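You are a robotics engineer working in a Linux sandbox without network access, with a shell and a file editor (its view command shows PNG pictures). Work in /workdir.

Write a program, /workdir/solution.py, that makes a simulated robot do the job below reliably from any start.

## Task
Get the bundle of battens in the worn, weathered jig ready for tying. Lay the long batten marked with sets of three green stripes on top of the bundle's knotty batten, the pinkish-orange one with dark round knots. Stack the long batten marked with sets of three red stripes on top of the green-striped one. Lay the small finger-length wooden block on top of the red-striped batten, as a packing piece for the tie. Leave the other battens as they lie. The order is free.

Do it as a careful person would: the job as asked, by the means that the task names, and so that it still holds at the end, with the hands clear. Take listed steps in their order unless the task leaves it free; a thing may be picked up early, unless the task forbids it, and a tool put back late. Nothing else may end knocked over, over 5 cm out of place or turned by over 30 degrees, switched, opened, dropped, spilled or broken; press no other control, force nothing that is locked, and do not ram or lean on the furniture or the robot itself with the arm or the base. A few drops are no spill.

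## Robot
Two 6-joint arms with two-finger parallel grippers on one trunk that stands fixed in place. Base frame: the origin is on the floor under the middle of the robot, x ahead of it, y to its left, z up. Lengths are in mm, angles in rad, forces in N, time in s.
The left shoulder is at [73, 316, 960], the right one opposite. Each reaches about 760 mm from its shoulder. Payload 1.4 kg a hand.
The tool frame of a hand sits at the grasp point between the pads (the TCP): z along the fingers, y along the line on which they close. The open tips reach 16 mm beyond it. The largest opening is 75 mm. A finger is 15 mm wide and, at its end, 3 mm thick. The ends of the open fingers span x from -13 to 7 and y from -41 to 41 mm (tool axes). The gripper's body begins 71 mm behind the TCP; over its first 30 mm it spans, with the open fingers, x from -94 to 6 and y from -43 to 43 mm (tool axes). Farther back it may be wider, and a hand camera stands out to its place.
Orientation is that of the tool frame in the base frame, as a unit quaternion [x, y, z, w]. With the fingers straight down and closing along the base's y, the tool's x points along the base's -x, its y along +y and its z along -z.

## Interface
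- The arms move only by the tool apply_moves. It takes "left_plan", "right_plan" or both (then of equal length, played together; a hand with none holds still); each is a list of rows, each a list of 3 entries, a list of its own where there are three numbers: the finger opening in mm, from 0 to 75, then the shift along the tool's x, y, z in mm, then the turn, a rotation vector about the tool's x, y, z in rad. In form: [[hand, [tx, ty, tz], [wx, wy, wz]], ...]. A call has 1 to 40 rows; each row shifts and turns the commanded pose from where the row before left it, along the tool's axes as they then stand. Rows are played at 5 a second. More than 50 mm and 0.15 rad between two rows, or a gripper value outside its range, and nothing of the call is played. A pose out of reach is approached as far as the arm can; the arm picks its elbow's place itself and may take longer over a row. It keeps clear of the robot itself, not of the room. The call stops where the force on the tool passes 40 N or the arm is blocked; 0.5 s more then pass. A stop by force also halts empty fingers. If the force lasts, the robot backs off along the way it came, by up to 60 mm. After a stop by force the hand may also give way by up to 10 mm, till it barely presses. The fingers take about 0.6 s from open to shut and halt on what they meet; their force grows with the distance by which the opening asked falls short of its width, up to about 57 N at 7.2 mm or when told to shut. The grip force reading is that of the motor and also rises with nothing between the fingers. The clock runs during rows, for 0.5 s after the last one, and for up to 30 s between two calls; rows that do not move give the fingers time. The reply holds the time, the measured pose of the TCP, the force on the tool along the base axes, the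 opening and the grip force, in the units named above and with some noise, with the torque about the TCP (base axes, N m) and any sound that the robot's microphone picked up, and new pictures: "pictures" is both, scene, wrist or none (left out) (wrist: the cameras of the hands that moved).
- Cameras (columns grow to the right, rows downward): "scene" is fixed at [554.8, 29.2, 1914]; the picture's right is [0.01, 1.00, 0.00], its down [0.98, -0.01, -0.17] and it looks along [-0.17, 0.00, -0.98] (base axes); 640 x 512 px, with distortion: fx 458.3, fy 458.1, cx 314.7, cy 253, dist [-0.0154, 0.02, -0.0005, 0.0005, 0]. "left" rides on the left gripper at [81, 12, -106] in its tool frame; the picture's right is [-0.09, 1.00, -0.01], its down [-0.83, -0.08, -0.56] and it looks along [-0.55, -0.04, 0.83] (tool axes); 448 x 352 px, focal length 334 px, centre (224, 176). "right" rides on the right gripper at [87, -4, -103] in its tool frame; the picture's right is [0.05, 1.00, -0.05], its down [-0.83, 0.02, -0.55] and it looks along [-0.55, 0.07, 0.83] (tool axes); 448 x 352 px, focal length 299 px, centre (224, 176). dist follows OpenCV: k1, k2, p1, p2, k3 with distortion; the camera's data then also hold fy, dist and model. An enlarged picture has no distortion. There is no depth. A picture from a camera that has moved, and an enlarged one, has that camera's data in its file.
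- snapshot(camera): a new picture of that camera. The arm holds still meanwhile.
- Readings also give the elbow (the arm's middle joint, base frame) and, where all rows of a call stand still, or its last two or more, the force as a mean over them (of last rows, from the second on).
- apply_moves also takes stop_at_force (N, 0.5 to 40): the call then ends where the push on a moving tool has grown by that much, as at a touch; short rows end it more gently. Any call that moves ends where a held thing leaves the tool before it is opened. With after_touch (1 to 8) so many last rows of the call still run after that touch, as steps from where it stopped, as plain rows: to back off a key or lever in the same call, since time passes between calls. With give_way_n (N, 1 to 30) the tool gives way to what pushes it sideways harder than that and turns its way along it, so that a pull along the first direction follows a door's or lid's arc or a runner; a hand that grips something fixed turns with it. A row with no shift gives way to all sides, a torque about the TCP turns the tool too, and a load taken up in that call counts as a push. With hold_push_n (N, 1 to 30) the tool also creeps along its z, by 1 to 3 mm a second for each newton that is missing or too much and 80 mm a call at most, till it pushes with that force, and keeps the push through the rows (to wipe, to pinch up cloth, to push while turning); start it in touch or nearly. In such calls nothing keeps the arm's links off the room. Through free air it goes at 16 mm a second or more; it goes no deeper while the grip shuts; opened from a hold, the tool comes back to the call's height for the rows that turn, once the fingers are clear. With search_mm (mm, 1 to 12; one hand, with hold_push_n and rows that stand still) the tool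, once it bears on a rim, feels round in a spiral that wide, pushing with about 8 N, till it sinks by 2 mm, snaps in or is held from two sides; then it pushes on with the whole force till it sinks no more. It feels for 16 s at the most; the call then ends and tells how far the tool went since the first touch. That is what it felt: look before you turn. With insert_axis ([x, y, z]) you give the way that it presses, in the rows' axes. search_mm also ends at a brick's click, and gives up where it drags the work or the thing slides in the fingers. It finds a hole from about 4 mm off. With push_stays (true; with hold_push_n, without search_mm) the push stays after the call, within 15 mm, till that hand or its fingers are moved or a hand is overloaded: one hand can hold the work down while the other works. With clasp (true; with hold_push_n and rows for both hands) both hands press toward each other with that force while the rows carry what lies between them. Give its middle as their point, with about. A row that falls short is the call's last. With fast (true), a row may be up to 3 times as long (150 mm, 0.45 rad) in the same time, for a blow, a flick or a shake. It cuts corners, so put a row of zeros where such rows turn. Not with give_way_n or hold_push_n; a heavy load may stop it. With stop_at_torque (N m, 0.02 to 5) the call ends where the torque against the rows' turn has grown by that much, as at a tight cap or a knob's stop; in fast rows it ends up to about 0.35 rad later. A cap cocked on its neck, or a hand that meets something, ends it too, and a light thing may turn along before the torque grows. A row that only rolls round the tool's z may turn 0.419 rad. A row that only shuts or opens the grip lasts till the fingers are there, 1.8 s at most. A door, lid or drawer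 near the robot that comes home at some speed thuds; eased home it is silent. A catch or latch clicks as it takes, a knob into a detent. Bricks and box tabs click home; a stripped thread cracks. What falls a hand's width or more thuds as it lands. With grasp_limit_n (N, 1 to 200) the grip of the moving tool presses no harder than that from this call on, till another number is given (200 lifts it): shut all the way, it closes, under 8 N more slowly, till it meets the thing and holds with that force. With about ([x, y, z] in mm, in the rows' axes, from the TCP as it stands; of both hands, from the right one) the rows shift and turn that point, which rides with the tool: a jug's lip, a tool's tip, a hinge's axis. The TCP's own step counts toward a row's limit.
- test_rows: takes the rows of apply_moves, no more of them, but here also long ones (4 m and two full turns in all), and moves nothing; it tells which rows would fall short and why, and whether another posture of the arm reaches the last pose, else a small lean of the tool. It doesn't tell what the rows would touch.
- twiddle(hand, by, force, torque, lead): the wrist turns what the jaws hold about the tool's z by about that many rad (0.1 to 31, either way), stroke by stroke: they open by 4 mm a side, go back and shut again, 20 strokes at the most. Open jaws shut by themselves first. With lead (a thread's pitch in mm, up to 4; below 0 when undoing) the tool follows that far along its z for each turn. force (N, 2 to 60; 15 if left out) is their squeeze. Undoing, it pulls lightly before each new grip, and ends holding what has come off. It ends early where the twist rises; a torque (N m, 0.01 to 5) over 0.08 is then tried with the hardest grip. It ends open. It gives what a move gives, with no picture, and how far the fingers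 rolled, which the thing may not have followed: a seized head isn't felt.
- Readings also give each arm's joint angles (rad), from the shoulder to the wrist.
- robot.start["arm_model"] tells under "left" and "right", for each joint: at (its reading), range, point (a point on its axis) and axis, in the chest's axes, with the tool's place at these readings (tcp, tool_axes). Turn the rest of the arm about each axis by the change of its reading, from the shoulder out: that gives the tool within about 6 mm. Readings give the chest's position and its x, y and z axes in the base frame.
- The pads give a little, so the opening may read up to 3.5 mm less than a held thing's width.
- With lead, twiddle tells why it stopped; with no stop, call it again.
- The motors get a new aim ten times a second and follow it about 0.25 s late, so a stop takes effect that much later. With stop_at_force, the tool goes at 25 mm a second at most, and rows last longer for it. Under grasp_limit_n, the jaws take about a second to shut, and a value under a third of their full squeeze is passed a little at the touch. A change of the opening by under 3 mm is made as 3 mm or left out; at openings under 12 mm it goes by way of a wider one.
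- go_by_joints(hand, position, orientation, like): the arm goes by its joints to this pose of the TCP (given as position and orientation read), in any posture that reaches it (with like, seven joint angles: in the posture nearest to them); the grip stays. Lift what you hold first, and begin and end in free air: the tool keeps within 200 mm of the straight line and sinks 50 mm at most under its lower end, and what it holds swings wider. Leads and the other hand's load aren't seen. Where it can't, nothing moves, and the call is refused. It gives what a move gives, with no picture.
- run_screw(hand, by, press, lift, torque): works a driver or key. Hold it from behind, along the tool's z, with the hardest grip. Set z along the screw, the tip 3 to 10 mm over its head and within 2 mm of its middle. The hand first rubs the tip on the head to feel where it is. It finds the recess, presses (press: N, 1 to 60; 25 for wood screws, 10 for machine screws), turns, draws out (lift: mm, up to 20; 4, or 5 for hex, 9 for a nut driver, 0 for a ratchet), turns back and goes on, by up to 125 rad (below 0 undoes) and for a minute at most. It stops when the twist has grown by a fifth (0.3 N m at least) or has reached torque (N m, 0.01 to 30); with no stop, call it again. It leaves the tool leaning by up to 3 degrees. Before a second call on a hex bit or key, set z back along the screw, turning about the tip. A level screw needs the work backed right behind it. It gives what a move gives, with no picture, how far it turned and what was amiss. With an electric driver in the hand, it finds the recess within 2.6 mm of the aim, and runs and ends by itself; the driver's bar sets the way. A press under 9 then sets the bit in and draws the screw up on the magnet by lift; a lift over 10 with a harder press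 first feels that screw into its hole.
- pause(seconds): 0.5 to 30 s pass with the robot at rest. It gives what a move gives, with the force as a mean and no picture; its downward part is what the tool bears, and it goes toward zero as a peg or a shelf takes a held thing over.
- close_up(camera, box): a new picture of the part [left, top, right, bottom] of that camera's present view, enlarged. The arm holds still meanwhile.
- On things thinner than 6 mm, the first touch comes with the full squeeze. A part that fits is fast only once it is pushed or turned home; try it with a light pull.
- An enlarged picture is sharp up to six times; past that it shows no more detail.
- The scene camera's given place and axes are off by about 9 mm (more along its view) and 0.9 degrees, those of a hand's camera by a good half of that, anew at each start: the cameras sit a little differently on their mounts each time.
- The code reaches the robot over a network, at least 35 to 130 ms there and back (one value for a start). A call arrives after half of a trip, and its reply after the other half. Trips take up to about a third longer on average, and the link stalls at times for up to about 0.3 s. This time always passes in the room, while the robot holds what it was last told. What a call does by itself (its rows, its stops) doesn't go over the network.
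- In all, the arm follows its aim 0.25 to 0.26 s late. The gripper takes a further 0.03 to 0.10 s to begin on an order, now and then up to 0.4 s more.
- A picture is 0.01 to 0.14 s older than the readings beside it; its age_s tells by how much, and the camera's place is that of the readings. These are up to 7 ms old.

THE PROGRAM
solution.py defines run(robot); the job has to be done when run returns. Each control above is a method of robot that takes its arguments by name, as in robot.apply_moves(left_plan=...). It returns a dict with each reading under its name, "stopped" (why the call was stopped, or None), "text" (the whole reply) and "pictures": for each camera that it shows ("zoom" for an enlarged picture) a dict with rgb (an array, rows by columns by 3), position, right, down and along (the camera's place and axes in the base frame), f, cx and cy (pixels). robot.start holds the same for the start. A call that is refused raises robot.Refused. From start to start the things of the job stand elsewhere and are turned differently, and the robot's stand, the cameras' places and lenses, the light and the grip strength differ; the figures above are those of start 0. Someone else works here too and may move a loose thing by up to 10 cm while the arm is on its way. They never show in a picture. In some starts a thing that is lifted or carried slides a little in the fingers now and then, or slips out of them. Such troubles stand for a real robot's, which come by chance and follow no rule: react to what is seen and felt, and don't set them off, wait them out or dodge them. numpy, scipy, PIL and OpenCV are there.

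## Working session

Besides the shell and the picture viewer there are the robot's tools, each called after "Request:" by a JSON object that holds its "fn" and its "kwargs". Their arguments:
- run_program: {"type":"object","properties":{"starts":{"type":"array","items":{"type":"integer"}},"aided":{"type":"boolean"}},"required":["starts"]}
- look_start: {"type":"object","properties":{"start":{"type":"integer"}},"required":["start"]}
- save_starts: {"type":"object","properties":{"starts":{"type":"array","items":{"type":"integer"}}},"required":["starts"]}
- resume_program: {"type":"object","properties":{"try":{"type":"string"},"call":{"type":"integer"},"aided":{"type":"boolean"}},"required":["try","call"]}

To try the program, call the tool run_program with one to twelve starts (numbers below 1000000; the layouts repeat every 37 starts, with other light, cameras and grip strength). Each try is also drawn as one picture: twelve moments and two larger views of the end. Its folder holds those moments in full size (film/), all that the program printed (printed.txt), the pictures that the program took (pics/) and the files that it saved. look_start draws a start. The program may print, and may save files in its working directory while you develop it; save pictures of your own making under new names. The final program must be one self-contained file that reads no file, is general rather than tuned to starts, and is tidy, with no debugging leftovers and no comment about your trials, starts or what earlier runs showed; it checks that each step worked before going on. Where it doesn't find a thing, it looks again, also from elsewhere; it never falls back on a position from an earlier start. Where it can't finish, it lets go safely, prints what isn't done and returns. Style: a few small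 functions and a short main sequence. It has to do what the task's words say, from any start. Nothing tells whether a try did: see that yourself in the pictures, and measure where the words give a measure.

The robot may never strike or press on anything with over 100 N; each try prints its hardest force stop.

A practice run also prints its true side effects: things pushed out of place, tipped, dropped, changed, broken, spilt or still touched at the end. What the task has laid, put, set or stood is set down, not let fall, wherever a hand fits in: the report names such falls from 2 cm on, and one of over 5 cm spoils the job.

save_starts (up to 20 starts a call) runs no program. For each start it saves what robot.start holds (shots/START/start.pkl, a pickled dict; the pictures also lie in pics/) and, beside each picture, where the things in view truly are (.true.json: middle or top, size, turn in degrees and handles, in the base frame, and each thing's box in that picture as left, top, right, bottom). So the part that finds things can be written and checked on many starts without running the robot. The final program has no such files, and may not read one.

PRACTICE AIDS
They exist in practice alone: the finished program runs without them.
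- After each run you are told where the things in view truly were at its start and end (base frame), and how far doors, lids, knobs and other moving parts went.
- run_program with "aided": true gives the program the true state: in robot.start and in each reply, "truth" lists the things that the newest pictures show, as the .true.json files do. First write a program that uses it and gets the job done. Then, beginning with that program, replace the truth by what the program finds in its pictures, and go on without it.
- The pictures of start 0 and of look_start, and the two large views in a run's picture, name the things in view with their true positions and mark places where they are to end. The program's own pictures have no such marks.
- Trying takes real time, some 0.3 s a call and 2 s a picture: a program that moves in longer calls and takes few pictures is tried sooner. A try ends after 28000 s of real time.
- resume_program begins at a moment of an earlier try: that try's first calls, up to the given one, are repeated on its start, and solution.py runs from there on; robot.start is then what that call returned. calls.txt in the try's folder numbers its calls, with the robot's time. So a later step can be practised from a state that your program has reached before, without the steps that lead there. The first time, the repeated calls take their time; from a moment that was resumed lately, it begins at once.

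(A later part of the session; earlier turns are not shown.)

```bash
cd /workdir; grep -v '^view' runs/008_start0/log.txt | sed 's/  */ /g' | grep -v 'park\|search_b' | cut -c1-210 | sed -n '5,200p'; grep -v '^view' runs/008_start35/log.txt | sed 's/  */ /g' | sed -n '/error red/,$p' | head -30
```

```text
 mv reach<hover<calibrate | l [555.4 323.8 935.1] e[-3.8 1. 2.1] r[0.2 0. 0. ] ln-8 g75.1 | r [ 497.5 -205.7 931.2] e[-2. 1.2 3.5] r[ 0.3 0.3 -0.1] ln-8 g75.1
cal left [-4.1 3.4 -0.3] [ 0. 0.2 -0. -0.2]
twist [ 0. 0. -1.]
cal right [-1. 3.2 -1.1] [ 0. -0.2 -0. 0.2]
twist [ 0. 0. -4.5]
 mv reach<hover<measure_batten | l [555.4 323.8 935.1] e[-3.4 1. 2.3] r[ 0.2 -0. 0.4] ln-8 g75.1 | r [ 497.5 -205.7 931.2] e[-1.3 1.2 1.9] r[ 0.1 -0. 0.3] ln-8 g75.1
 mv reach<hover<knot_search | l [508.3 354.1 975.6] e[ 3.8 -0.5 -2.9] r[ 0.4 -0.2 0.2] ln-6 g75.1
 mv reach<hover<knot_search | r [ 450.7 -179. 970.3] e[ 1.8 -0.8 1.1] r[-0.3 -0.3 -0.2] ln0 g75.1
knots [[-202. -68.]
 [-152. -72.]]
 mv reach<hover<find_knotty | l [483.1 334.7 915.6] e[-2. 1.6 -4.5] r[-0.3 0.7 0.1] ln0 g75.1 | r [ 421.5 -198. 910.3] e[ 3.2 0.1 -0.5] r[-0.4 0.4 -0.4] ln0 g75.1
knotty [ 489.6 376.2 873.6 422. -155.8 868.3]
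 mv reach<hover<find_knotty | l [485.1 334.4 915.6] e[-3.9 0.9 -5. ] r[-0.3 0.7 0.2] ln0 g75.1 | r [ 417.5 -197.6 910.3] e[ 1.8 -1.2 -2. ] r[-0.6 0.6 -0.4] ln0 g75.1
knotty [ 489.6 376.2 873.6 421.5 -155.7 868.3]
 mv reach<hover<measure_batten | l [552. 339.3 925.6] e[-0.6 1. 2.9] r[ 0.2 -0.6 0.3] ln-6 g75.1 | r [ 494.4 -193.8 920.3] e[-2.9 2. 3.2] r[ 0.5 -0.1 0. ] ln-6 g75.1
error green [[-2. 65. 0.1]
 [-1. 75.9 0.7]]
 mv reach<take_batten<lay_batten | l [554.3 370. 907.7] e[0.4 0.2 3.5] r[ 0.1 -0.4 0.2] ln-4 g48.1 | r [ 497. -164.4 903. ] e[-2.9 -0.1 2.1] r[ 0.2 -0.2 0.1] ln-4 g48.1
 mv shift<settle<take_batten | l [554.3 370. 907.7] e[ 0.3 -0.1 1.8] r[ 0. -0.4 0.2] ln-4 g48.1 | r [ 497. -164.4 903. ] e[-0.9 0.1 0.5] r[ 0.2 -0.1 0.2] ln-4 g48.1
 mv reach<take_batten<lay_batten | l [554.9 371.5 878.9] e[-1. -1.5 0.9] r[-0.4 -0.2 0.1] ln-2 g48.1 | r [ 497.6 -162.9 874.2] e[3.4 0.3 4.1] r[-0.3 -0.6 0. ] ln-2 g48.1
 mv shift<settle<take_batten | l [554.9 371.5 878.9] e[-1. -1.3 0.6] r[-0.4 -0.2 0.1] ln-2 g48.1 | r [ 497.6 -162.9 874.2] e[3.3 0.3 4.1] r[-0.2 -1. 0.1] ln-2 g48.1
 mv shift<settle<take_batten | l [554.9 371.5 878.9] e[ 0.5 -0.7 -0. ] r[-0.3 -0.3 0.1] ln-2 g48.1 | r [ 497.6 -162.9 874.2] e[3.1 0.4 4.1] r[-0.1 -1.3 0. ] ln-2 g48.1
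 mv shift<settle<take_batten | l [554.9 371.5 878.9] e[ 2. -0.6 0.2] r[-0.3 -0.4 0.1] ln-2 g48.1 | r [ 497.6 -162.9 874.2] e[2.7 1. 3.8] r[ 0.1 -1.8 0.1] ln-2 g48.1
 mv shift<settle<take_batten | l [554.9 371.5 878.9] e[ 2.1 -0.3 0.3] r[-0.3 -0.4 0. ] ln-2 g48.1 | r [ 497.6 -162.9 874.2] e[2.6 0.9 3.9] r[ 0.3 -2.4 0.1] ln-2 g47.9
 mv shift<settle<take_batten | l [554.9 371.5 878.9] e[ 2. -0.2 0.5] r[-0.1 -0.8 -0. ] ln-2 g47.9 | r [ 497.6 -162.9 874.2] e[2.5 0.8 4.2] r[ 0.6 -3.2 0.1] ln-2 g47.9
 mv shift<settle<take_batten | l [554.9 371.5 878.9] e[ 2. -0.3 0.7] r[-0.2 -1.2 -0. ] ln-2 g47.9 | r [ 497.6 -162.9 874.2] e[2.5 0.8 4.2] r[ 0.6 -3.5 0.1] ln-2 g47.9
 mv shift<take_batten<lay_batten | l [554.9 371.5 878.9] e[-0.3 -0.3 1.1] r[-0.3 -1. 0. ] ln-2 g31.9 | r [ 497.6 -162.9 874.2] e[-1.5 1. 3.4] r[ 1. -2.7 0.1] ln-2 g32.8
 mv reach<carry_batten<lay_batten | l [554.5 371.2 898. ] e[ 1.9 0.3 -8.7] r[-0.2 -0.7 0.1] ln-2 g31.9 | r [ 496.1 -161.9 895.6] e[ -9.6 1.4 -15.3] r[ 1.4 -0.4 0.4] ln-2 g32.0
 mv shift<settle<carry_batten | l [554.5 371.2 898. ] e[-2.8 -2. -8.4] r[-1. 0.3 0.2] ln-2 g31.9 | r [ 496.1 -161.9 895.6] e[-12.5 -2.4 -6.6] r[0.5 1.3 0.4] ln-2 g31.9
 mv shift<settle<carry_batten | l [554.5 371.2 898. ] e[ 3. 2.5 10.6] r[-0.4 -1.9 1.1] ln-2 g31.9 | r [ 496.1 -161.9 895.6] e[2.3 0.8 4. ] r[ 0.8 -0.4 1.4] ln-2 g31.9
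 mv shift<settle<carry_batten | l [554.5 371.2 898. ] e[ 1. -1.5 -5.7] r[-1.3 -0.9 0.8] ln-2 g31.9 | r [ 496.1 -161.9 895.6] e[-1.9 -2.2 -1.5] r[-0. 0.7 1.1] ln-2 g31.9
 mv reach<carry_batten<lay_batten | l [489.6 376.1 896.6] e[-0.7 0.6 -8. ] r[-0.6 -0.2 0.4] ln0 g31.9 | r [ 421.5 -155.7 891.3] e[ 0.5 -0.6 -6. ] r[0.4 1.4 0.8] ln0 g31.9
 mv shift<settle<carry_batten | l [489.6 376.1 896.6] e[-2. 0.8 -6.3] r[-0.6 0.1 0.4] ln0 g31.9 | r [ 421.5 -155.7 891.3] e[-0. -0.5 -4.9] r[0.5 1.5 0.7] ln0 g31.9
 mv shift<settle<carry_batten | l [489.6 376.1 896.6] e[-0.8 2.5 0.5] r[-0. -0. 0.4] ln0 g31.9 | r [ 421.5 -155.7 891.3] e[ 0.9 1.4 -2.5] r[0.8 1.4 0.8] ln0 g31.9
 mv reach<carry_batten<lay_batten | l [489.6 376.1 885.6] e[1. 1.9 6.6] r[-0.2 -0.6 0.3] ln0 g31.9 | r [ 421.5 -155.7 880.3] e[1.3 0.7 4.1] r[0.7 1. 0.6] ln0 g31.9
 mv shift<settle<carry_batten | l [489.6 376.1 885.6] e[-1.3 0.4 0.4] r[-0.4 -0.2 0.2] ln0 g31.9 | r [ 421.5 -155.7 880.3] e[-1.2 0. 0.2] r[0.7 1.4 0.7] ln0 g31.9
 mv shift<settle<carry_batten | l [489.6 376.1 885.6] e[-1.3 0.2 0.1] r[-0.4 -0.1 0.2] ln0 g31.9 | r [ 421.5 -155.7 880.3] e[-1.2 -0.1 0.1] r[0.7 1.5 0.5] ln0 g31.9
 mv shift<settle<carry_batten | l [489.6 376.1 885.6] e[-1.2 -0.4 -0.1] r[-0.4 -0. 0. ] ln0 g31.9 | r [ 421.5 -155.7 880.3] e[-1.1 -0.3 0.1] r[0.7 1.5 0.5] ln0 g31.9
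 mv shift<settle<carry_batten | l [489.6 376.1 885.6] e[-1.2 -0.2 0.1] r[-0.4 -0. 0. ] ln0 g31.9 | r [ 421.5 -155.7 880.3] e[-1. 0. 0.2] r[0.7 1.5 0.5] ln0 g31.9
 mv shift<settle<carry_batten | l [489.6 376.1 885.6] e[0.8 0.7 3.4] r[-0.2 -0.5 0.1] ln0 g31.9 | r [ 421.5 -155.7 880.3] e[0.9 1.2 0.2] r[0.9 1. 0.6] ln0 g31.9
 mv shift<settle<carry_batten | l [489.6 376.1 885.6] e[1. 0.7 3.4] r[-0.2 -0.5 0.1] ln0 g31.9 | r [ 421.5 -155.7 880.3] e[0.9 0.9 0.2] r[0.9 1. 0.6] ln0 g31.9
 mv shift<set_down<carry_batten | l [489.6 376.1 878.6] e[ 0.7 -1.3 0.5] r[-0.9 -0.3 0.1] ln0 g31.9 | r [ 421.5 -155.7 873.3] e[ 0.1 -1.6 5. ] r[0.4 1.1 0.5] ln0 g31.9
 mv shift<set_down<carry_batten | l [489.6 376.1 878.6] e[ 1.2 -1.2 0.7] r[-0.8 -0.3 0.1] ln0 g45.7 | r [ 421.5 -155.7 873.3] e[ 3.4 -1. 4.6] r[0.3 0.4 0.4] ln0 g45.7
 mv shift<set_down<carry_batten | l [489.6 376.1 913.6] e[-3.6 -1.6 -8.7] r[-0.7 1. -0. ] ln0 g45.7 | r [ 421.5 -155.7 908.3] e[-1.5 -0.4 -8.7] r[-0.2 0.8 0.2] ln0 g45.7
 mv reach<hover<measure_batten | l [485.8 346.4 925.6] e[-1.6 -2.9 -7.7] r[-0.7 0.8 -0.3] ln0 g74.9 | r [ 417.7 -185.5 920.3] e[ 2.4 1.3 -3.6] r[-0.1 0. -0.3] ln0 g74.9
error green [[ 2. 1.4 0.5]
 [ 1.7 -0.4 2.1]]
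 mv reach<hover<measure_batten | l [600.2 241.2 971.6] e[0.8 2. 4.7] r[-0.2 -0.7 -0.1] ln-20 g74.9 | r [ 541.7 -285.3 971.6] e[-0.9 -2.6 1.5] r[ 0. 0.3 -0.4] ln-20 g74.9
 mv reach<hover<measure_batten | l [611.3 304.1 899.9] e[1. 3.3 7. ] r[ 0.2 -0.6 0.2] ln-14 g74.9 | r [ 548.4 -226.7 891.9] e[-0.7 0.3 1.2] r[0.2 0.1 0.3] ln-14 g74.9
error red [[ 2.4 126.1 -66.5]
 [ 0.6 134.8 -69.9]]
 mv reach<take_batten<lay_batten | l [615.4 355.2 863.6] e[ 1.5 -1.4 5.5] r[ 0.2 -0.5 0.2] ln-12 g47.9 | r [ 554.5 -175.5 856.5] e[-3.5 -0.4 0.6] r[-0. 0. 0.4] ln-12 g47.9
 mv shift<settle<take_batten | l [615.4 355.2 863.6] e[-3.3 -1.3 -9.8] r[0. 1.1 0.2] ln-12 g47.9 | r [ 554.5 -175.5 856.5] e[1.5 1. 2.2] r[ 0.1 -0.5 0.4] ln-12 g47.9
 mv shift<settle<take_batten | l [615.4 355.2 863.6] e[3.2 0.2 9.6] r[ 0.2 -0.9 0.4] ln-12 g47.9 | r [ 554.5 -175.5 856.5] e[1.8 0.2 2.3] r[ 0.1 -0.5 0.4] ln-12 g47.9
 mv shift<settle<take_batten | l [615.4 355.2 863.6] e[ -4. 0.2 -11.9] r[0. 1.2 0.3] ln-12 g47.9 | r [ 554.5 -175.5 856.5] e[0.7 0.4 0.5] r[ 0. -0.4 0.4] ln-12 g47.9
 mv shift<settle<take_batten | l [615.4 355.2 863.6] e[ 3.4 0.9 11. ] r[ 0.3 -0.9 0.4] ln-12 g47.9 | r [ 554.5 -175.5 856.5] e[0.7 0.4 0.5] r[ 0. -0.4 0.4] ln-12 g47.9
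 mv shift<settle<take_batten | l [615.4 355.2 863.6] e[ -4.9 0.1 -13.8] r[0. 1.5 0.3] ln-12 g47.9 | r [ 554.5 -175.5 856.5] e[-0.3 0.4 -0.6] r[ 0.2 -0.2 0.2] ln-12 g47.9
 mv shift<settle<take_batten | l [615.4 355.2 863.6] e[ 4.1 1.6 10.9] r[ 0.2 -0.8 0.3] ln-12 g47.9 | r [ 554.5 -175.5 856.5] e[-0.2 -0. -0.5] r[ 0.2 -0.2 0.1] ln-12 g47.9
Traceback (most recent call last):
 File "solution.py", line 464, in run
 with contextlib.redirect_stdout(out): _run(robot)
 ~~~~^^^^^^^
 File "solution.py", line 440, in run
 red = lay_batten(hands, "red", red, green)
 File "solution.py", line 426, in lay_batten
 take_batten(hands, line)
 ~~~~~~~~~~~^^^^^^^^^^^^^
 File "solution.py", line 383, in take_batten
 settle(hands, 1.5)
 ~~~~~~^^^^^^^^^^^^
 File "solution.py", line 153, in settle
 raise Failed("a hand is held up")
<run_path>.Failed: a hand is held up
error red [[-28.8 201. -65. ]
 [-31.1 162. -67.7]]
 mv reach<take_batten<lay_batten | l [701. 392. 857.3] e[-1.8 0.7 4.2] r[-0.1 -0.1 0.3] ln-32 g47.8 | r [ 600.6 -132.3 857.1] e[-2.7 -2. 3.3] r[-0.1 0.3 0.2] ln-32 g47.8
 mv reach<take_batten<lay_batten | l [704.3 393. 829.4] e[-0.3 0.7 14.7] r[ 0.2 -0.5 0.1] ln-32 g47.8 | r [ 603.9 -131.4 829.2] e[1.4 0. 9.7] r[ 0.3 -0.6 0.2] ln-32 g47.8
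 mv shift<settle<take_batten | l [704.3 393. 829.4] e[ 0.8 0.6 -0.3] r[ 0.2 -0.6 0.1] ln-32 g47.8 | r [ 603.9 -131.4 829.2] e[2.3 0.7 5.4] r[ 0.3 -1.1 0.2] ln-32 g47.8
 mv shift<settle<take_batten | l [704.3 393. 829.4] e[ 1.3 0.7 -0.5] r[ 0.2 -0.7 0.1] ln-32 g47.8 | r [ 603.9 -131.4 829.2] e[4. 0.9 4. ] r[ 0.7 -1.8 0.1] ln-32 g47.8
 mv shift<settle<take_batten | l [704.3 393. 829.4] e[ 1. -0.3 -5.4] r[ 0.1 -0.7 0.1] ln-32 g47.8 | r [ 603.9 -131.4 829.2] e[5.2 0.5 2.7] r[ 0.7 -2.6 -0.1] ln-32 g47.8
 mv shift<settle<take_batten | l [704.3 393. 829.4] e[ 1.2 0.1 -5.6] r[ 0.3 -0.9 0.2] ln-32 g47.8 | r [ 603.9 -131.4 829.2] e[6.6 0.6 1.7] r[ 1. -3.6 -0.2] ln-32 g47.5
 mv shift<settle<take_batten | l [704.3 393. 829.4] e[ 0.9 0.3 -5. ] r[ 0.1 -0.9 0.1] ln-32 g47.8 | r [ 603.9 -131.4 829.2] e[5.7 0.7 3.1] r[ 1.4 -4.4 -0.3] ln-32 g47.5
 mv shift<settle<take_batten | l [704.3 393. 829.4] e[-0.1 0.2 -3.4] r[ 0.1 -0.8 0.1] ln-32 g47.8 | r [ 603.9 -131.4 829.2] e[5.9 0.6 3.4] r[ 1.3 -4.6 -0.3] ln-32 g47.5
 mv shift<take_batten<lay_batten | l [704.3 393. 829.4] e[ 0.4 0.2 -1.4] r[ 0.3 -1.1 0.1] ln-32 g38.3 | r [ 603.9 -131.4 829.2] e[3.1 0.8 1.4] r[ 0.9 -4.2 0.4] ln-32 g38.3
 mv reach<carry_batten<lay_batten | l [704.8 393.2 911.3] e[-10.1 -5. -25.9] r[ 0.6 3.5 -3.4] ln-36 g38.3 | r [ 607. -130.6 913.9] e[-11.5 -5.3 -18.4] r[ 1. -0.3 -2.1] ln-36 g38.3
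 mv shift<settle<carry_batten | l [704.8 393.2 911.3] e[-0.3 0.7 16.1] r[ 1.6 1.1 -2.8] ln-36 g38.3 | r [ 607. -130.6 913.9] e[ 3.6 -0.4 12.2] r[ 1.4 -2.9 -1.7] ln-36 g38.3
 mv shift<settle<carry_batten | l [704.8 393.2 911.3] e[ -2.1 -2. -11.4] r[ 0.7 2.7 -2.7] ln-36 g38.3 | r [ 607. -130.6 913.9] e[-2.2 -2.7 1.8] r[ 0.7 -1.8 -1.3] ln-36 g38.3
 mv shift<settle<carry_batten | l [704.8 393.2 911.3] e[ 0. 1. -0.4] r[ 1.3 2. -2.7] ln-36 g38.3 | r [ 607. -130.6 913.9] e[ 0.7 -0.6 3.9] r[ 1.4 -2.5 -1.4] ln-36 g38.3
 mv shift<settle<carry_batten | l [704.8 393.2 911.3] e[ 0. 0.8 -0.2] r[ 1.3 2. -2.7] ln-36 g38.3 | r [ 607. -130.6 913.9] e[ 0.7 -0.5 3.8] r[ 1.4 -2.5 -1.4] ln-36 g38.3
 mv shift<settle<carry_batten | l [704.8 393.2 911.3] e[ 0. 0.8 -0.2] r[ 1.3 2. -2.7] ln-36 g38.3 | r [ 607. -130.6 913.9] e[ 0.7 -0.5 3.8] r[ 1.4 -2.5 -1.4] ln-36 g38.3
 mv shift<settle<carry_batten | l [704.8 393.2 911.3] e[ 0.2 0.5 -0.3] r[ 1.5 2. -2.6] ln-36 g38.3 | r [ 607. -130.6 913.9] e[ 0.5 -0.4 3.5] r[ 1.4 -2.5 -1.4] ln-36 g38.3
 mv reach<carry_batten<lay_batten | l [497.9 385.1 911.3] e[2.6 4.6 1. ] r[ 0.4 1.5 -0.1] ln0 g38.3 | r [ 436.3 -142.9 913.8] e[ 6.4 3.2 -11. ] r[-0.3 -3.4 0.8] ln0 g38.1
 mv shift<settle<carry_batten | l [497.9 385.1 911.3] e[-0.5 1.9 0.7] r[ 0.3 1.7 -0.3] ln0 g38.3 | r [ 436.3 -142.9 913.8] e[ 0.9 1.5 -7.1] r[-0.7 -2.8 0.6] ln0 g38.1
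 mv shift<settle<carry_batten | l [497.9 385.1 911.3] e[-1.9 0.2 0.7] r[ 0.3 2. -0.4] ln0 g38.3 | r [ 436.3 -142.9 913.8] e[-2.1 -0.1 -5.1] r[-0.9 -2.2 0.4] ln0 g38.1
 mv shift<settle<carry_batten | l [497.9 385.1 911.3] e[-2.2 -0.3 0.8] r[ 0.1 2.1 -0.6] ln0 g38.3 | r [ 436.3 -142.9 913.8] e[-3. -0.8 -3. ] r[-1.1 -2. 0.3] ln0 g38.1
 mv shift<settle<carry_batten | l [497.9 385.1 911.3] e[-2.5 -1.4 1. ] r[-0.1 2.2 -0.6] ln0 g38.3 | r [ 436.3 -142.9 913.8] e[-2.7 -2.6 1.8] r[-1.4 -2. 0.3] ln0 g38.1
 mv shift<settle<carry_batten | l [497.9 385.1 911.3] e[-1.8 -1.1 2.3] r[-0.2 2.1 -0.6] ln0 g38.3 | r [ 436.3 -142.9 913.8] e[-2.2 -1.9 2.4] r[-1.3 -2.1 0.4] ln0 g38.1
 mv shift<settle<carry_batten | l [497.9 385.1 911.3] e[-1.8 -1.1 2.3] r[-0.2 2.1 -0.5] ln0 g38.3 | r [ 436.3 -142.9 913.8] e[-2. -1.7 2.9] r[-1.3 -2.1 0.4] ln0 g38.1
 mv reach<carry_batten<lay_batten | l [497.9 385.1 900.3] e[-1. -0.8 4.7] r[-0.1 2. -0.4] ln0 g38.3 | r [ 436.3 -142.9 902.8] e[-0.6 -1.2 6.9] r[-1.5 -2.1 0.5] ln0 g38.1
 mv shift<settle<carry_batten | l [497.9 385.1 900.3] e[ 1.3 -0.3 4.4] r[-0. 1.5 -0.5] ln0 g38.3 | r [ 436.3 -142.9 902.8] e[ 1.4 -0.2 4.1] r[-1.2 -2.6 0.5] ln0 g38.1
 mv shift<settle<carry_batten | l [497.9 385.1 900.3] e[-0.1 -0.6 -1.2] r[-0.1 1.7 -0.5] ln0 g38.3 | r [ 436.3 -142.9 902.8] e[-0.8 -0.5 -0.4] r[-1.3 -2.4 0.4] ln0 g38.3
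 mv shift<set_down<carry_batten | l [497.9 385.1 893.3] e[-0.1 -0.4 4. ] r[ 0. 1.7 -0.6] ln0 g38.3 | r [ 436.3 -142.9 895.8] e[-0.4 -0.4 5.6] r[-1.4 -2.4 0.3] ln0 g38.3
 mv shift<set_down<carry_batten | l [497.9 385.1 893.3] e[-0.7 0.8 4.6] r[ 0.1 1.7 -0.5] ln0 g46.4 | r [ 436.3 -142.9 895.8] e[-5.9 1.6 -1.4] r[-0.5 -0.9 0. ] ln0 g46.2
```

```bash
cd /workdir && ls && cat build.sh && cat src/a_head.py src/b_arm.py
```

```text
build.sh
cam.py
dump.py
kin.py
lay.py
lib0.py
marks.py
mont.py
obs.pkl
pics
runs
shots
solution.py
src
start0
t.py
t_scene.py
#!/bin/bash
cd /workdir
if [ "$1" = final ]; then cat src/[a-y]_*.py | grep -v '# DBG' > solution.py; else cat src/*.py > solution.py; fi
python -c "import solution" && wc -l solution.py
"""Stack the green- and the red-striped batten on the knotty one, and lay the block on top.

Each hand measures with its own camera what it is about to touch, so the errors of its readings cancel.
A line is a pair of points on the middle of a batten's top, one as each hand (left, right) measures it.
"""
import itertools

import cv2
import numpy as np
from scipy import ndimage, optimize
from scipy.spatial.transform import Rotation

AHEAD, LEFT, UP = np.eye(3)
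WIDTH, THICK, BLOCK_LENGTH = 32.0, 22.0, 84.0  # battens and block have the same section
STRIPE_PITCH, SET_SPACING, SET_TO_END = 15.75, 525.0, 125.0
BATTEN_WEIGHT = 5.0
GRIP_DEPTH = 17.0  # fingertips below the top of what they hold
TIP = np.array([0.0, 0.0, 16.0])  # middle of the fingertips in the tool frame
STIFFNESS = np.array([80, 80, 80, 80, 10, 10, 10]) * 1e3  # of the joints, N mm / rad
TRAVEL_HEIGHT = 995.0  # about the highest that the fingertips get while pointing down
ATTEMPTS = 6


class Failed(Exception):
    """A step did not work."""


def unit(vector):
    return vector / np.linalg.norm(vector)


def turned(vector, degrees):
    return Rotation.from_euler("z", degrees, degrees=True).apply(vector)


def axes_of(line):
    """Level directions of a line: along it to the robot's right, and across it away from the robot."""
    along = unit((line[1] - line[0]) * [1, 1, 0])
    return along, np.cross(UP, along)


def tool_frame(heading, lean=0.0, pitch=0.0):
    """Fingers down with the camera toward heading, then leant sideways and pitched (camera up), in degrees."""
    upright = Rotation.from_matrix(np.c_[heading, np.cross(heading, UP), -UP])
    return upright * Rotation.from_euler("XY", [lean, pitch], degrees=True)


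# ---------------------------------------------------------------- arms

class Hand:
    """One arm. Its poses are those of the fingertips: (point, rotation)."""

    def __init__(self, robot, side):
        self.robot, self.side = robot, side
        self.outward = LEFT if side == "left" else -LEFT
        self.model = {key: np.array(value) for key, value in robot.start["arm_model"][side].items()}
        self.twist = Rotation.identity()  # true roll beyond the reading
        self.lens = np.zeros(3)  # true place of the camera beyond the given one, tool axes
        self.trim = np.zeros(3)  # added to commands to cancel the tracking error
        self.load, self.opening = 0.0, 75.0
        self.read(robot.start, resync=True)

    def read(self, reply, resync):
        tcp = np.array(reply[f"{self.side}_position"])
        turn = Rotation.from_quat(reply[f"{self.side}_orientation"])
        self.tip, self.turn = tcp + turn.apply(TIP), turn * self.twist
        self.gap = reply[f"{self.side}_opening"]
        if resync:
            self.commanded, self.goal = (tcp, turn), (self.tip, self.turn)
            self.load, self.trim = 0.0, np.zeros(3)

    def forward(self, joints):
        """TCP, orientation and Jacobian at these joint angles."""
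        turn, shift, axes, points = np.eye(3), np.array(self.robot.start["chest position"]), [], []
        for axis, point, angle in zip(self.model["axis"], self.model["point"], joints - self.model["at"]):
            axes.append(turn @ axis)
            points.append(turn @ point + shift)
            turn = turn @ cv2.Rodrigues(axis * angle)[0]
            shift = points[-1] - turn @ point
        tcp = turn @ self.model["tcp"] + shift
        return tcp, Rotation.from_matrix(turn @ self.model["tool_axes"].T), np.c_[np.cross(axes, tcp - points), axes].T

    def command_for(self, point, turn):
        """The TCP pose to command so that the sagging arm comes to this pose; None if out of reach."""
        turn = turn * self.twist.inv()
        tcp = point + self.trim - turn.apply(TIP)
        margin = np.array([0.05, 0.05, 0, 0.25, 0.02, 0.05, 0.04])
        joints = np.array([0, 0.6, 0, 1.5, 1, 1.57, 0])
        for _ in range(25):
            got, got_turn, jacobian = self.forward(joints)
            error = np.r_[tcp - got, 200 * (turn * got_turn.inv()).as_rotvec()]
            if np.linalg.norm(error) < 0.5:
                sag = jacobian @ (jacobian[2] * self.load / STIFFNESS)
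                return tcp + sag[:3], Rotation.from_rotvec(sag[3:]) * turn
            jacobian[3:] *= 200
            step = jacobian.T @ np.linalg.solve(jacobian @ jacobian.T + 30 * np.eye(6), error)
            joints += step / max(1, 2 * np.abs(step).max())
            joints = np.clip(joints, self.model["range"][:, 0] + margin, self.model["range"][:, 1] - margin)
        return None

    def rows_to(self, command, count):
        """Rows for a straight move to a TCP pose, which becomes the commanded one."""
        (start, start_turn), (end, end_turn) = self.commanded, command
        self.commanded = command
        step, spin = (end - start) / count, (start_turn.inv() * end_turn).as_rotvec() / count
        frames = (start_turn * Rotation.from_rotvec(spin * i) for i in range(count))
        return [[self.opening, frame.inv().apply(step).tolist(), spin.tolist()] for frame in frames]

    def view(self):
        """A new picture of this hand's camera, with its place corrected."""
        view = dict(self.robot.snapshot(camera=self.side)["pictures"][self.side])
        fix = self.turn * self.twist * self.turn.inv()
        view.update({axis: fix.apply(view[axis]) for axis in ("right", "down", "along")})
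        view["position"] = self.tip + fix.apply(view["position"] - self.tip) + self.turn.apply(self.lens)
        return view


def move(goals, opening=None, speed=40.0):
    """Move hands together in straight lines to their goals {hand: pose}, at speed mm a row."""
    commands = {hand: hand.command_for(*pose) for hand, pose in goals.items()}
    if None in commands.values():
        raise Failed("a place is out of reach")
    count = max(max(np.linalg.norm(tcp - hand.commanded[0]), 330 * (turn * hand.commanded[1].inv()).magnitude())
                for hand, (tcp, turn) in commands.items()) // speed + 1
    plans = {}
    for hand, command in commands.items():
        hand.goal, hand.opening = goals[hand], hand.opening if opening is None else float(opening)
        rest = [[hand.opening, [0, 0, 0], [0, 0, 0]]]
        plans[f"{hand.side}_plan"] = hand.rows_to(command, min(int(count), 39)) + rest
    reply = hand.robot.apply_moves(**plans)
    trouble = reply["stopped"] or ("short by" in reply["text"] and "it fell short")
    for hand in goals:
        hand.read(reply, resync=bool(trouble))
    if trouble:
        raise Failed(f"a move was stopped: {trouble}")


def shift(hands, offset=0.0, **how):
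    """Move hands by an offset from their last goals."""
    move({hand: (hand.goal[0] + offset, hand.goal[1]) for hand in hands}, **how)


def settle(hands, tolerance=1.0):
    """Trim the commands until the readings are at the goals; sideways to the fingers counts most."""
    for _ in range(6):
        errors = [hand.goal[0] - hand.tip for hand in hands]
        if all(np.linalg.norm(h.turn.inv().apply(e) * [0.2, 1, 0.3]) < tolerance for h, e in zip(hands, errors)):
            return
        for hand, error in zip(hands, errors):
            hand.trim = np.clip(hand.trim + 0.7 * error, -15, 15)
        shift(hands)
    if max(np.linalg.norm(hand.goal[0] - hand.tip) for hand in hands) > 10:
        raise Failed("a hand is held up")


def reach(hands, points, along, **how):
    """Bring the fingertips to points on or over a batten, leaning out no more than the distance needs."""
    spare = 8 * np.cross(UP, along) + 8 * UP
    for lean in range(0, 60, 2):
        turn = tool_frame(along, lean, -15)
        if all(hand.command_for(point + spare, turn) for hand, point in zip(hands, points)):
            break
    move({hand: (point, turn) for hand, point in zip(hands, points)}, **how)


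def park(hands):
    """Take the hands up and aside, out of the scene camera's view of the work."""
    for hand in hands:
        rises = ((hand.tip * [1, 1, 0] + z * UP, hand.goal[1]) for z in np.arange(TRAVEL_HEIGHT, hand.tip[2], -10))
        move({hand: next((pose for pose in rises if hand.command_for(*pose)), hand.goal)})
    for ahead, aside in ((330, 350), (170, 520)):
        move({hand: (ahead * AHEAD + aside * hand.outward + TRAVEL_HEIGHT * UP, tool_frame(-AHEAD)) for hand in hands})
```

```bash
cd /workdir && cat src/c_see.py
```

```text
# ---------------------------------------------------------------- pictures

def project(view, points):
    """Pixels (column, row) of points in the base frame."""
    offset = points - view["position"]
    depth = np.maximum(offset @ view["along"], 1.0)
    plane = np.stack([offset @ view["right"], offset @ view["down"]], -1) / depth[..., None]
    radius2 = np.minimum((plane ** 2).sum(-1, keepdims=True), 2.0)
    k1, k2 = view.get("dist", (0, 0))[:2]
    return view["f"] * plane * (1 + k1 * radius2 + k2 * radius2 ** 2) + [view["cx"], view["cy"]]


def top_view(view, origin, along, us, vs):
    """Log colours of the level plane through origin: columns at us along, rows at vs across."""
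    points = origin + us[None, :, None] * along + vs[:, None, None] * np.cross(UP, along)
    colours = np.log(view["rgb"].astype(np.float32) + 8)
    return cv2.remap(colours, project(view, points).astype(np.float32), None, cv2.INTER_LINEAR)


def paint(colours, colour):
    """How far each pixel tends to green or to red."""
    return (colours[..., 1] - colours[..., 0]) * (1 if colour == "green" else -1)


def find_stripes(view, colour, near, along, span):
    """Where a set of three stripes shows on the level of near, within span of it; None if none does."""
    steps = np.arange(-span - 30, span + 31, 2.0)
    plane = paint(top_view(view, near, along, steps, steps), colour)
    best, spot = 0.0, None
    for pitch in STRIPE_PITCH * 1.08 ** np.arange(-4, 5):
        u, v = np.meshgrid(np.arange(-30, 31, 2) / pitch, np.arange(-8, 9, 2) / pitch)
        pattern = np.float32(sum(np.exp(-((u - k) / 0.25) ** 2 - (v / 0.75) ** 4) for k in (-1, 0, 1)))
        pattern -= pattern.mean()
        likeness = cv2.matchTemplate(plane, pattern, cv2.TM_CCOEFF_NORMED)
        strength = cv2.matchTemplate(plane, pattern / (pattern ** 2).sum(), cv2.TM_CCORR)
        _, score, _, (column, row) = cv2.minMaxLoc(likeness * (strength > 0.15))
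        if score > max(best, 0.78):
            best, spot = score, near + steps[column + 15] * along + steps[row + 4] * np.cross(UP, along)
    return spot


def range_stripes(view, colour, spot, along):
    """The true middle of the set that shows at spot: its distance follows from the stripes' spacing."""
    us = np.arange(-34, 34.1, 0.25)
    for _ in range(3):
        profile = paint(top_view(view, spot, along, us, np.arange(-8, 9.0)), colour).mean(0)
        above = np.maximum(profile - np.percentile(profile, [10, 95]).mean(), 0)
        labels, count = ndimage.label(above)
        stripes = np.argsort(ndimage.sum(above, labels, range(1, count + 1)))[-3:] + 1
        middles = np.sort([np.average(us, weights=above * (labels == k)) for k in stripes])
        if len(middles) < 3 or not 0.7 < (middles[2] - middles[1]) / (middles[1] - middles[0]) < 1.4:
            return None
        ray = spot + (middles[0] + middles[2]) / 2 * along - view["position"]
        spot = view["position"] + ray * 2 * STRIPE_PITCH / (middles[2] - middles[0])
    return spot


def find_edges(view, near, along, span):
    """Middle and direction of the batten whose two top edges run past near, within span to the side."""
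    vs = np.arange(-span - WIDTH / 2, span + WIDTH / 2 + 0.1, 0.5)
    apart, fits = int(2 * WIDTH) - 2, []
    for angle in np.arange(-9, 9.1, 0.5):
        direction = turned(along, angle)
        profile = top_view(view, near, direction, np.arange(-110, 25, 2.0), vs).mean(1)
        edge = np.sqrt(np.linalg.norm(ndimage.gaussian_filter1d(profile, 1, axis=0, order=1), axis=1))
        pair = ndimage.gaussian_filter1d(edge[apart:] + edge[:-apart], 1.5)
        fits.append((pair.max(), near + vs[pair.argmax() + apart // 2] * np.cross(UP, direction), direction))
    return max(fits, key=lambda fit: fit[0])[1:]


def find_knot(view, near, along):
    """The clearest dark round knot on bright wood, on the level of near and within a bundle's width of it."""
    us, vs = np.arange(-330, 100, 2.0), np.arange(-90, 91, 2.0)
    plane = cv2.GaussianBlur(top_view(view, near, along, us, vs), (0, 0), 1)
    plain = ndimage.median_filter(plane, (1, 31, 1))
    dark = (plain - plane).mean(-1)
    u, v = np.meshgrid(np.arange(-30, 31, 2), np.arange(-12, 13, 2))
    likeness = cv2.matchTemplate(dark, np.float32(np.exp(-(u / 10) ** 2 - (v / 6) ** 2)), cv2.TM_CCOEFF_NORMED)
    red = plain[..., 0]
    likeness *= ((dark > 0.12) & (red > np.percentile(red, 90) - 0.3))[6:-6, 15:-15]
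    _, score, _, (column, row) = cv2.minMaxLoc(likeness)
    return near + us[column + 15] * along + vs[row + 6] * np.cross(UP, along) if score > 0.87 else None


def find_fingertip(backdrop, guess):
    """Pixel of the end of the dark finger that rises into the bright backdrop near the guess."""
    patch = cv2.resize(cv2.getRectSubPix(backdrop, (49, 49), tuple(guess)), None, fx=4, fy=4)
    labels, _ = ndimage.label(patch < (patch.min() + np.percentile(patch[:40], 25)) / 2)
    rows, columns = np.nonzero(labels == np.bincount(labels[-1], weights=labels[-1] > 0).argmax())
    return guess + (np.array([columns[rows < rows.min() + 8].mean(), rows.min()]) + 0.5) / 4 - 24.5
```

```bash
cd /workdir && cat src/d_batten.py src/f_main.py src/z_dev.py; cat lay.py mont.py
```

```text
def scene_view(robot, near, span):
    """The scene camera's enlarged picture of the surroundings of a point."""
    scene = robot.start["pictures"]["scene"]
    corners = project(scene, near + span * np.array([[1, 1, 0], [1, -1, 0], [-1, 1, 0], [-1, -1, 0]]))
    size = np.array(scene["rgb"].shape[1::-1])
    low = np.clip(corners.min(0), 0, size - 120)
    box = np.r_[low, np.clip(corners.max(0), low + 120, size)]
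    return robot.close_up(camera="scene", box=box.astype(int).tolist())["pictures"]["zoom"]


def search_views(hand, near, span):
    """Pictures of an area: the scene camera's, then the hand's from one place after another."""
    yield scene_view(hand.robot, near, span)
    for (ahead, pitch), aside in itertools.product(((380, -5), (520, -20)), (0, -0.6, 0.6)):
        pose = np.array([ahead, near[1] + aside * span, TRAVEL_HEIGHT]), tool_frame(-AHEAD, 0, pitch)
        if hand.command_for(*pose):
            move({hand: pose})
            yield hand.view()


def first_found(finds, what):
    """The first of the finds that is not None."""
    for found in finds:
        if found is not None:
            return found
    raise Failed(f"{what} is not to be seen")


# ---------------------------------------------------------------- battens

def hover(hands, points, along, height):
    """Hold open hands over points of a batten, set back so that their cameras see them."""
    reach(hands, [point + height * (UP + along) for point in points], along, opening=75)


def search_batten(hands, colour, level):
    """A rough line through the two sets of stripes that are nearest to the hands."""
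    park(hands)
    line, near = [], np.array([500.0, 400.0, level])
    for hand in hands:
        views = search_views(hand, near, SET_SPACING / 2)
        line.append(first_found((find_stripes(view, colour, near, -LEFT, SET_SPACING / 2) for view in views),
                                f"the {colour}-striped batten"))
        near = line[0] - SET_SPACING * LEFT
    move({hand: (330 * AHEAD + 350 * hand.outward + TRAVEL_HEIGHT * UP, tool_frame(-AHEAD)) for hand in hands})
    return np.array(line)


def sight_stripes(hand, colour, near, along):
    """The middle of the batten's top at the stripes, and its direction, as this hand's camera sees them."""
    view = hand.view()
    spot = find_stripes(view, colour, near, along, 130)
    spot = None if spot is None else range_stripes(view, colour, spot, along)
    if spot is None:
        raise Failed(f"the {hand.side} hand does not see the {colour} stripes")
    return find_edges(view, spot, along, 3)


def measure_batten(hands, colour, line, heights):
    """The line through a batten's stripes, looked at from these heights in turn."""
    for height in heights:
        along, _ = axes_of(line)
        hover(hands, line, along, height)
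        line = np.array([sight_stripes(hand, colour, point, along)[0] for hand, point in zip(hands, line)])
    return line


def calibrate(hands, line):
    """Over the green batten: correct each camera by its own fingertips, and each hand's roll by the batten."""
    along, across = axes_of(line)
    backdrops = []
    for aside in (0, -25, -50):
        hover(hands, line + aside * across, along, 40)
        backdrops.append([hand.view()["rgb"][..., 0] for hand in hands])
    hover(hands, line, along, 40)
    for hand, point, backdrop in zip(hands, line, np.max(backdrops, 0).astype(np.float32)):
        view = hand.view()
        tips = hand.tip + hand.turn.apply([[5, -39, 0], [5, 39, 0]])
        seen = [find_fingertip(backdrop, guess) for guess in project(view, tips)]
        fit = optimize.least_squares(lambda offset: np.ravel(project(view, tips - offset) - seen), np.zeros(3))
        print('cal', hand.side, hand.turn.inv().apply(fit.x), fit.fun)  # DBG
        if np.linalg.norm(fit.x) < 15 and np.abs(fit.fun).max() < 2.5:
            hand.lens += hand.turn.inv().apply(fit.x)
        _, direction = sight_stripes(hand, "green", point, along)
        hand.twist *= Rotation.from_rotvec([0, 0, np.cross(along, direction)[2]])
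        print('twist', np.degrees(hand.twist.as_rotvec()))  # DBG


def knot_search(hand, point, along):
    """What the hand finds of knots from one place over the bundle after another."""
    for back, aside in itertools.product((-60, 40, 200), (-45, 0, 45)):
        hover([hand], [point + back * along + aside * np.cross(UP, along)], along, 80)
        yield find_knot(hand.view(), point + back * along - THICK * UP, along)


def find_knotty(hands, green):
    """The line of the knotty batten beside the green one's."""
    along, across = axes_of(green)
    knots = np.array([first_found(knot_search(hand, point, along), "a knot") for hand, point in zip(hands, green)])
    print('knots', (knots - green) @ np.c_[along, across])  # DBG
    line = green + np.outer((knots - green) @ across, across) - THICK * UP
    for span in (14, 5):
        hover(hands, line, along, 42)
        line = np.array([find_edges(hand.view(), point, along, span)[0] for hand, point in zip(hands, line)])
        print('knotty', line.ravel())  # DBG
    return line


def check_hold(hands):
    if not all(THICK - 5 < hand.gap < WIDTH + 10 for hand in hands):
        raise Failed("the fingers do not hold it")


def take_batten(hands, line):
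    along, _ = axes_of(line)
    reach(hands, line + 12 * UP, along, opening=48, speed=15)
    settle(hands, 1.5)
    middles = line - THICK / 2 * UP
    reach(hands, middles + hands[0].turn.apply([0, 0, GRIP_DEPTH - THICK / 2]), along, speed=8)
    settle(hands, 1.5)
    shift(hands, opening=0)
    check_hold(hands)


def carry_batten(hands, target):
    """Lift the held batten, carry it over the target line and set it down there."""
    along, _ = axes_of(target)
    start = np.array([hand.tip for hand in hands])
    rest = target + (THICK - GRIP_DEPTH) * UP
    lengthwise = (rest - start) @ along
    rest -= np.outer(lengthwise - lengthwise.mean(), along)
    rise = max((rest - start)[:, 2].mean(), 0) + 18
    hands[0].load = BATTEN_WEIGHT  # the left hand holds the middle
    for points, speed, tolerance in ((start + rise * UP, 10, 2), (rest + 18 * UP, 12, 1.5), (rest + 7 * UP, 4, 0.8)):
        reach(hands, points, along, speed=speed)
        settle(hands, tolerance)
        check_hold(hands)
    set_down(hands)


def set_down(hands):
    """Lower what the hands hold by the last millimetres, until they press lightly, and let go."""
    for hand in hands:
        hand.load = -1.0
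    shift(hands, -7 * UP, speed=4)
    shift(hands, opening=WIDTH + 14)
    for hand in hands:
        hand.load, hand.trim = 0.0, np.zeros(3)
    shift(hands, 35 * UP, speed=10)


def lay_batten(hands, colour, line, target):
    """Lay a batten on the target line, again if need be, until it is seen to lie there. Gives its new line."""
    _, across = axes_of(target)
    for _ in range(ATTEMPTS):
        error = line - target - THICK * UP
        print('error', colour, error @ np.c_[axes_of(target)[0], across, UP])  # DBG
        if np.abs(error @ across).max() < 3 and np.abs(error @ UP).max() < 9:
            return line
        take_batten(hands, line)
        carry_batten(hands, target)
        line = measure_batten(hands, colour, target + THICK * UP, (30,))
    raise Failed(f"the {colour}-striped batten does not lie in its place")


def run(robot):
    hands = Hand(robot, "left"), Hand(robot, "right")
    green = measure_batten(hands, "green", search_batten(hands, "green", TRAVEL_HEIGHT - 100), (95,))
    calibrate(hands, green)
    green = measure_batten(hands, "green", green, (40,))
    knotty = find_knotty(hands, green)
    green = lay_batten(hands, "green", measure_batten(hands, "green", green, (30,)), knotty)
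    red = measure_batten(hands, "red", search_batten(hands, "red", knotty[0, 2] - THICK), (120, 50))
    red = lay_batten(hands, "red", red, green)
    park(hands)


# ---- development harness
import pickle, traceback
np.set_printoptions(precision=1, suppress=True, linewidth=200)
_run = run; _move = move; _view = Hand.view; VIEWS = []; _scene = scene_view
def _v(self):
    v = _view(self); VIEWS.append(dict(v, side=self.side, tip=self.tip, turn=self.turn.as_quat(), gap=self.gap)); print('view', len(VIEWS) - 1, self.side); return v
Hand.view = _v
def scene_view(*a):
    v = _scene(*a); VIEWS.append(dict(v, side='scene')); print('view', len(VIEWS) - 1, 'scene'); return v
def move(goals, **k):
    import sys
    f = sys._getframe(1); names = []
    while f and f.f_code.co_name != 'run': names.append(f.f_code.co_name); f = f.f_back
    try: _move(goals, **k)
    finally:
        print('  mv', '<'.join(names[:3]), *[f"| {h.side[0]} {goals[h][0]} e{h.tip - goals[h][0]} r{np.degrees((h.turn * goals[h][1].inv()).as_rotvec())} ln{np.degrees(np.arcsin(goals[h][1].as_matrix()[2, 1])):.0f} g{h.gap}" for h in goals])
def run(robot):
    import io, contextlib
    out = io.StringIO()
    try:
        with contextlib.redirect_stdout(out): _run(robot)
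    except Exception: out.write(traceback.format_exc())
    open('log.txt', 'w').write(out.getvalue()); pickle.dump(VIEWS, open('views.pkl', 'wb'))
    print('\n'.join(l for l in out.getvalue().replace('\n [', ' [').splitlines() if not l.startswith(('  mv', 'view')))[-700:])
import json,numpy as np,cv2
def things(s):
    th={}
    for c in ('scene','right','left'):
        for x in json.load(open(f'shots/{s}/pics/000_{c}.true.json'))['things']:
            th[(x['name'],x['size'][0])]=x
    return list(th.values())
if __name__=='__main__':
  W=240;H=300
  im=np.full((H*5,W*8,3),255,np.uint8)
  for s in range(37):
    t=things(s)
    k=[x for x in t if x['name'].startswith('knotty')][0]
    a=np.radians(k['yaw']); u=np.array([np.cos(a),np.sin(a)]); v=np.array([-u[1],u[0]])
    o=np.array(k['centre'][:2])+657*u
    sub=np.full((H,W,3),255,np.uint8)
    for x in sorted(t,key=lambda x:x['name'].startswith('short')):
        b=np.radians(x['yaw']); e=np.array([np.cos(b),np.sin(b)]); n=np.array([-e[1],e[0]])
        P=np.array([np.array(x['centre'][:2])+i*e*x['size'][0]/2+j*n*16 for i,j in((1,1),(1,-1),(-1,-1),(-1,1))])-o
        Q=np.c_[P@v*.5+70,P@u*.5+70]
        col={'gre':(0,160,0),'red':(0,0,255),'sho':(255,0,0)}.get(x['name'][:3],(120,120,120))
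        cv2.polylines(sub,[np.int32(Q*16)],True,col,1,cv2.LINE_AA,4)
        if x['name'][:3]=='sho': bl=((np.array(x['centre'][:2])-o)@u,(np.array(x['centre'][:2])-o)@v,(x['yaw']-k['yaw']+90)%180-90)
        if x['name'][:3]=='red': rd=((np.array(x['centre'][:2])-k['centre'][:2])@u,(np.array(x['centre'][:2])-k['centre'][:2])@v,(x['yaw']-k['yaw']+90)%180-90)
    print(s,'block',np.round(bl),'red',np.round(rd))
    cv2.putText(sub,str(s),(5,290),0,.7,(0,0,0),2); cv2.rectangle(sub,(0,0),(W,H),(0,0,0))
    im[s//8*H:s//8*H+H,s%8*W:s%8*W+W]=sub
  cv2.imwrite('pics/lay.png',im)
import sys,glob,cv2,numpy as np,os
def mont(files,out,cols=4,w=448,h=352):
    ims=[]
    for f in files:
        im=cv2.imread(f) if isinstance(f,str) else f
        im=cv2.resize(im,(w,h),interpolation=cv2.INTER_AREA if im.shape[1]>w else cv2.INTER_CUBIC)
        if isinstance(f,str): cv2.putText(im,f.split('/')[1][-8:]+' '+os.path.basename(f)[:-4],(3,14),0,.5,(0,255,255),1)
        ims.append(im)
    while len(ims)%cols: ims.append(np.zeros_like(ims[0]))
    cv2.imwrite(out,np.vstack([np.hstack(ims[i:i+cols]) for i in range(0,len(ims),cols)]))
if __name__=='__main__':
    mont(sys.argv[1:],'pics/o.png',int(os.environ.get('C',4)),int(os.environ.get('W',448)),int(int(os.environ.get('W',448))*352/448))
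```

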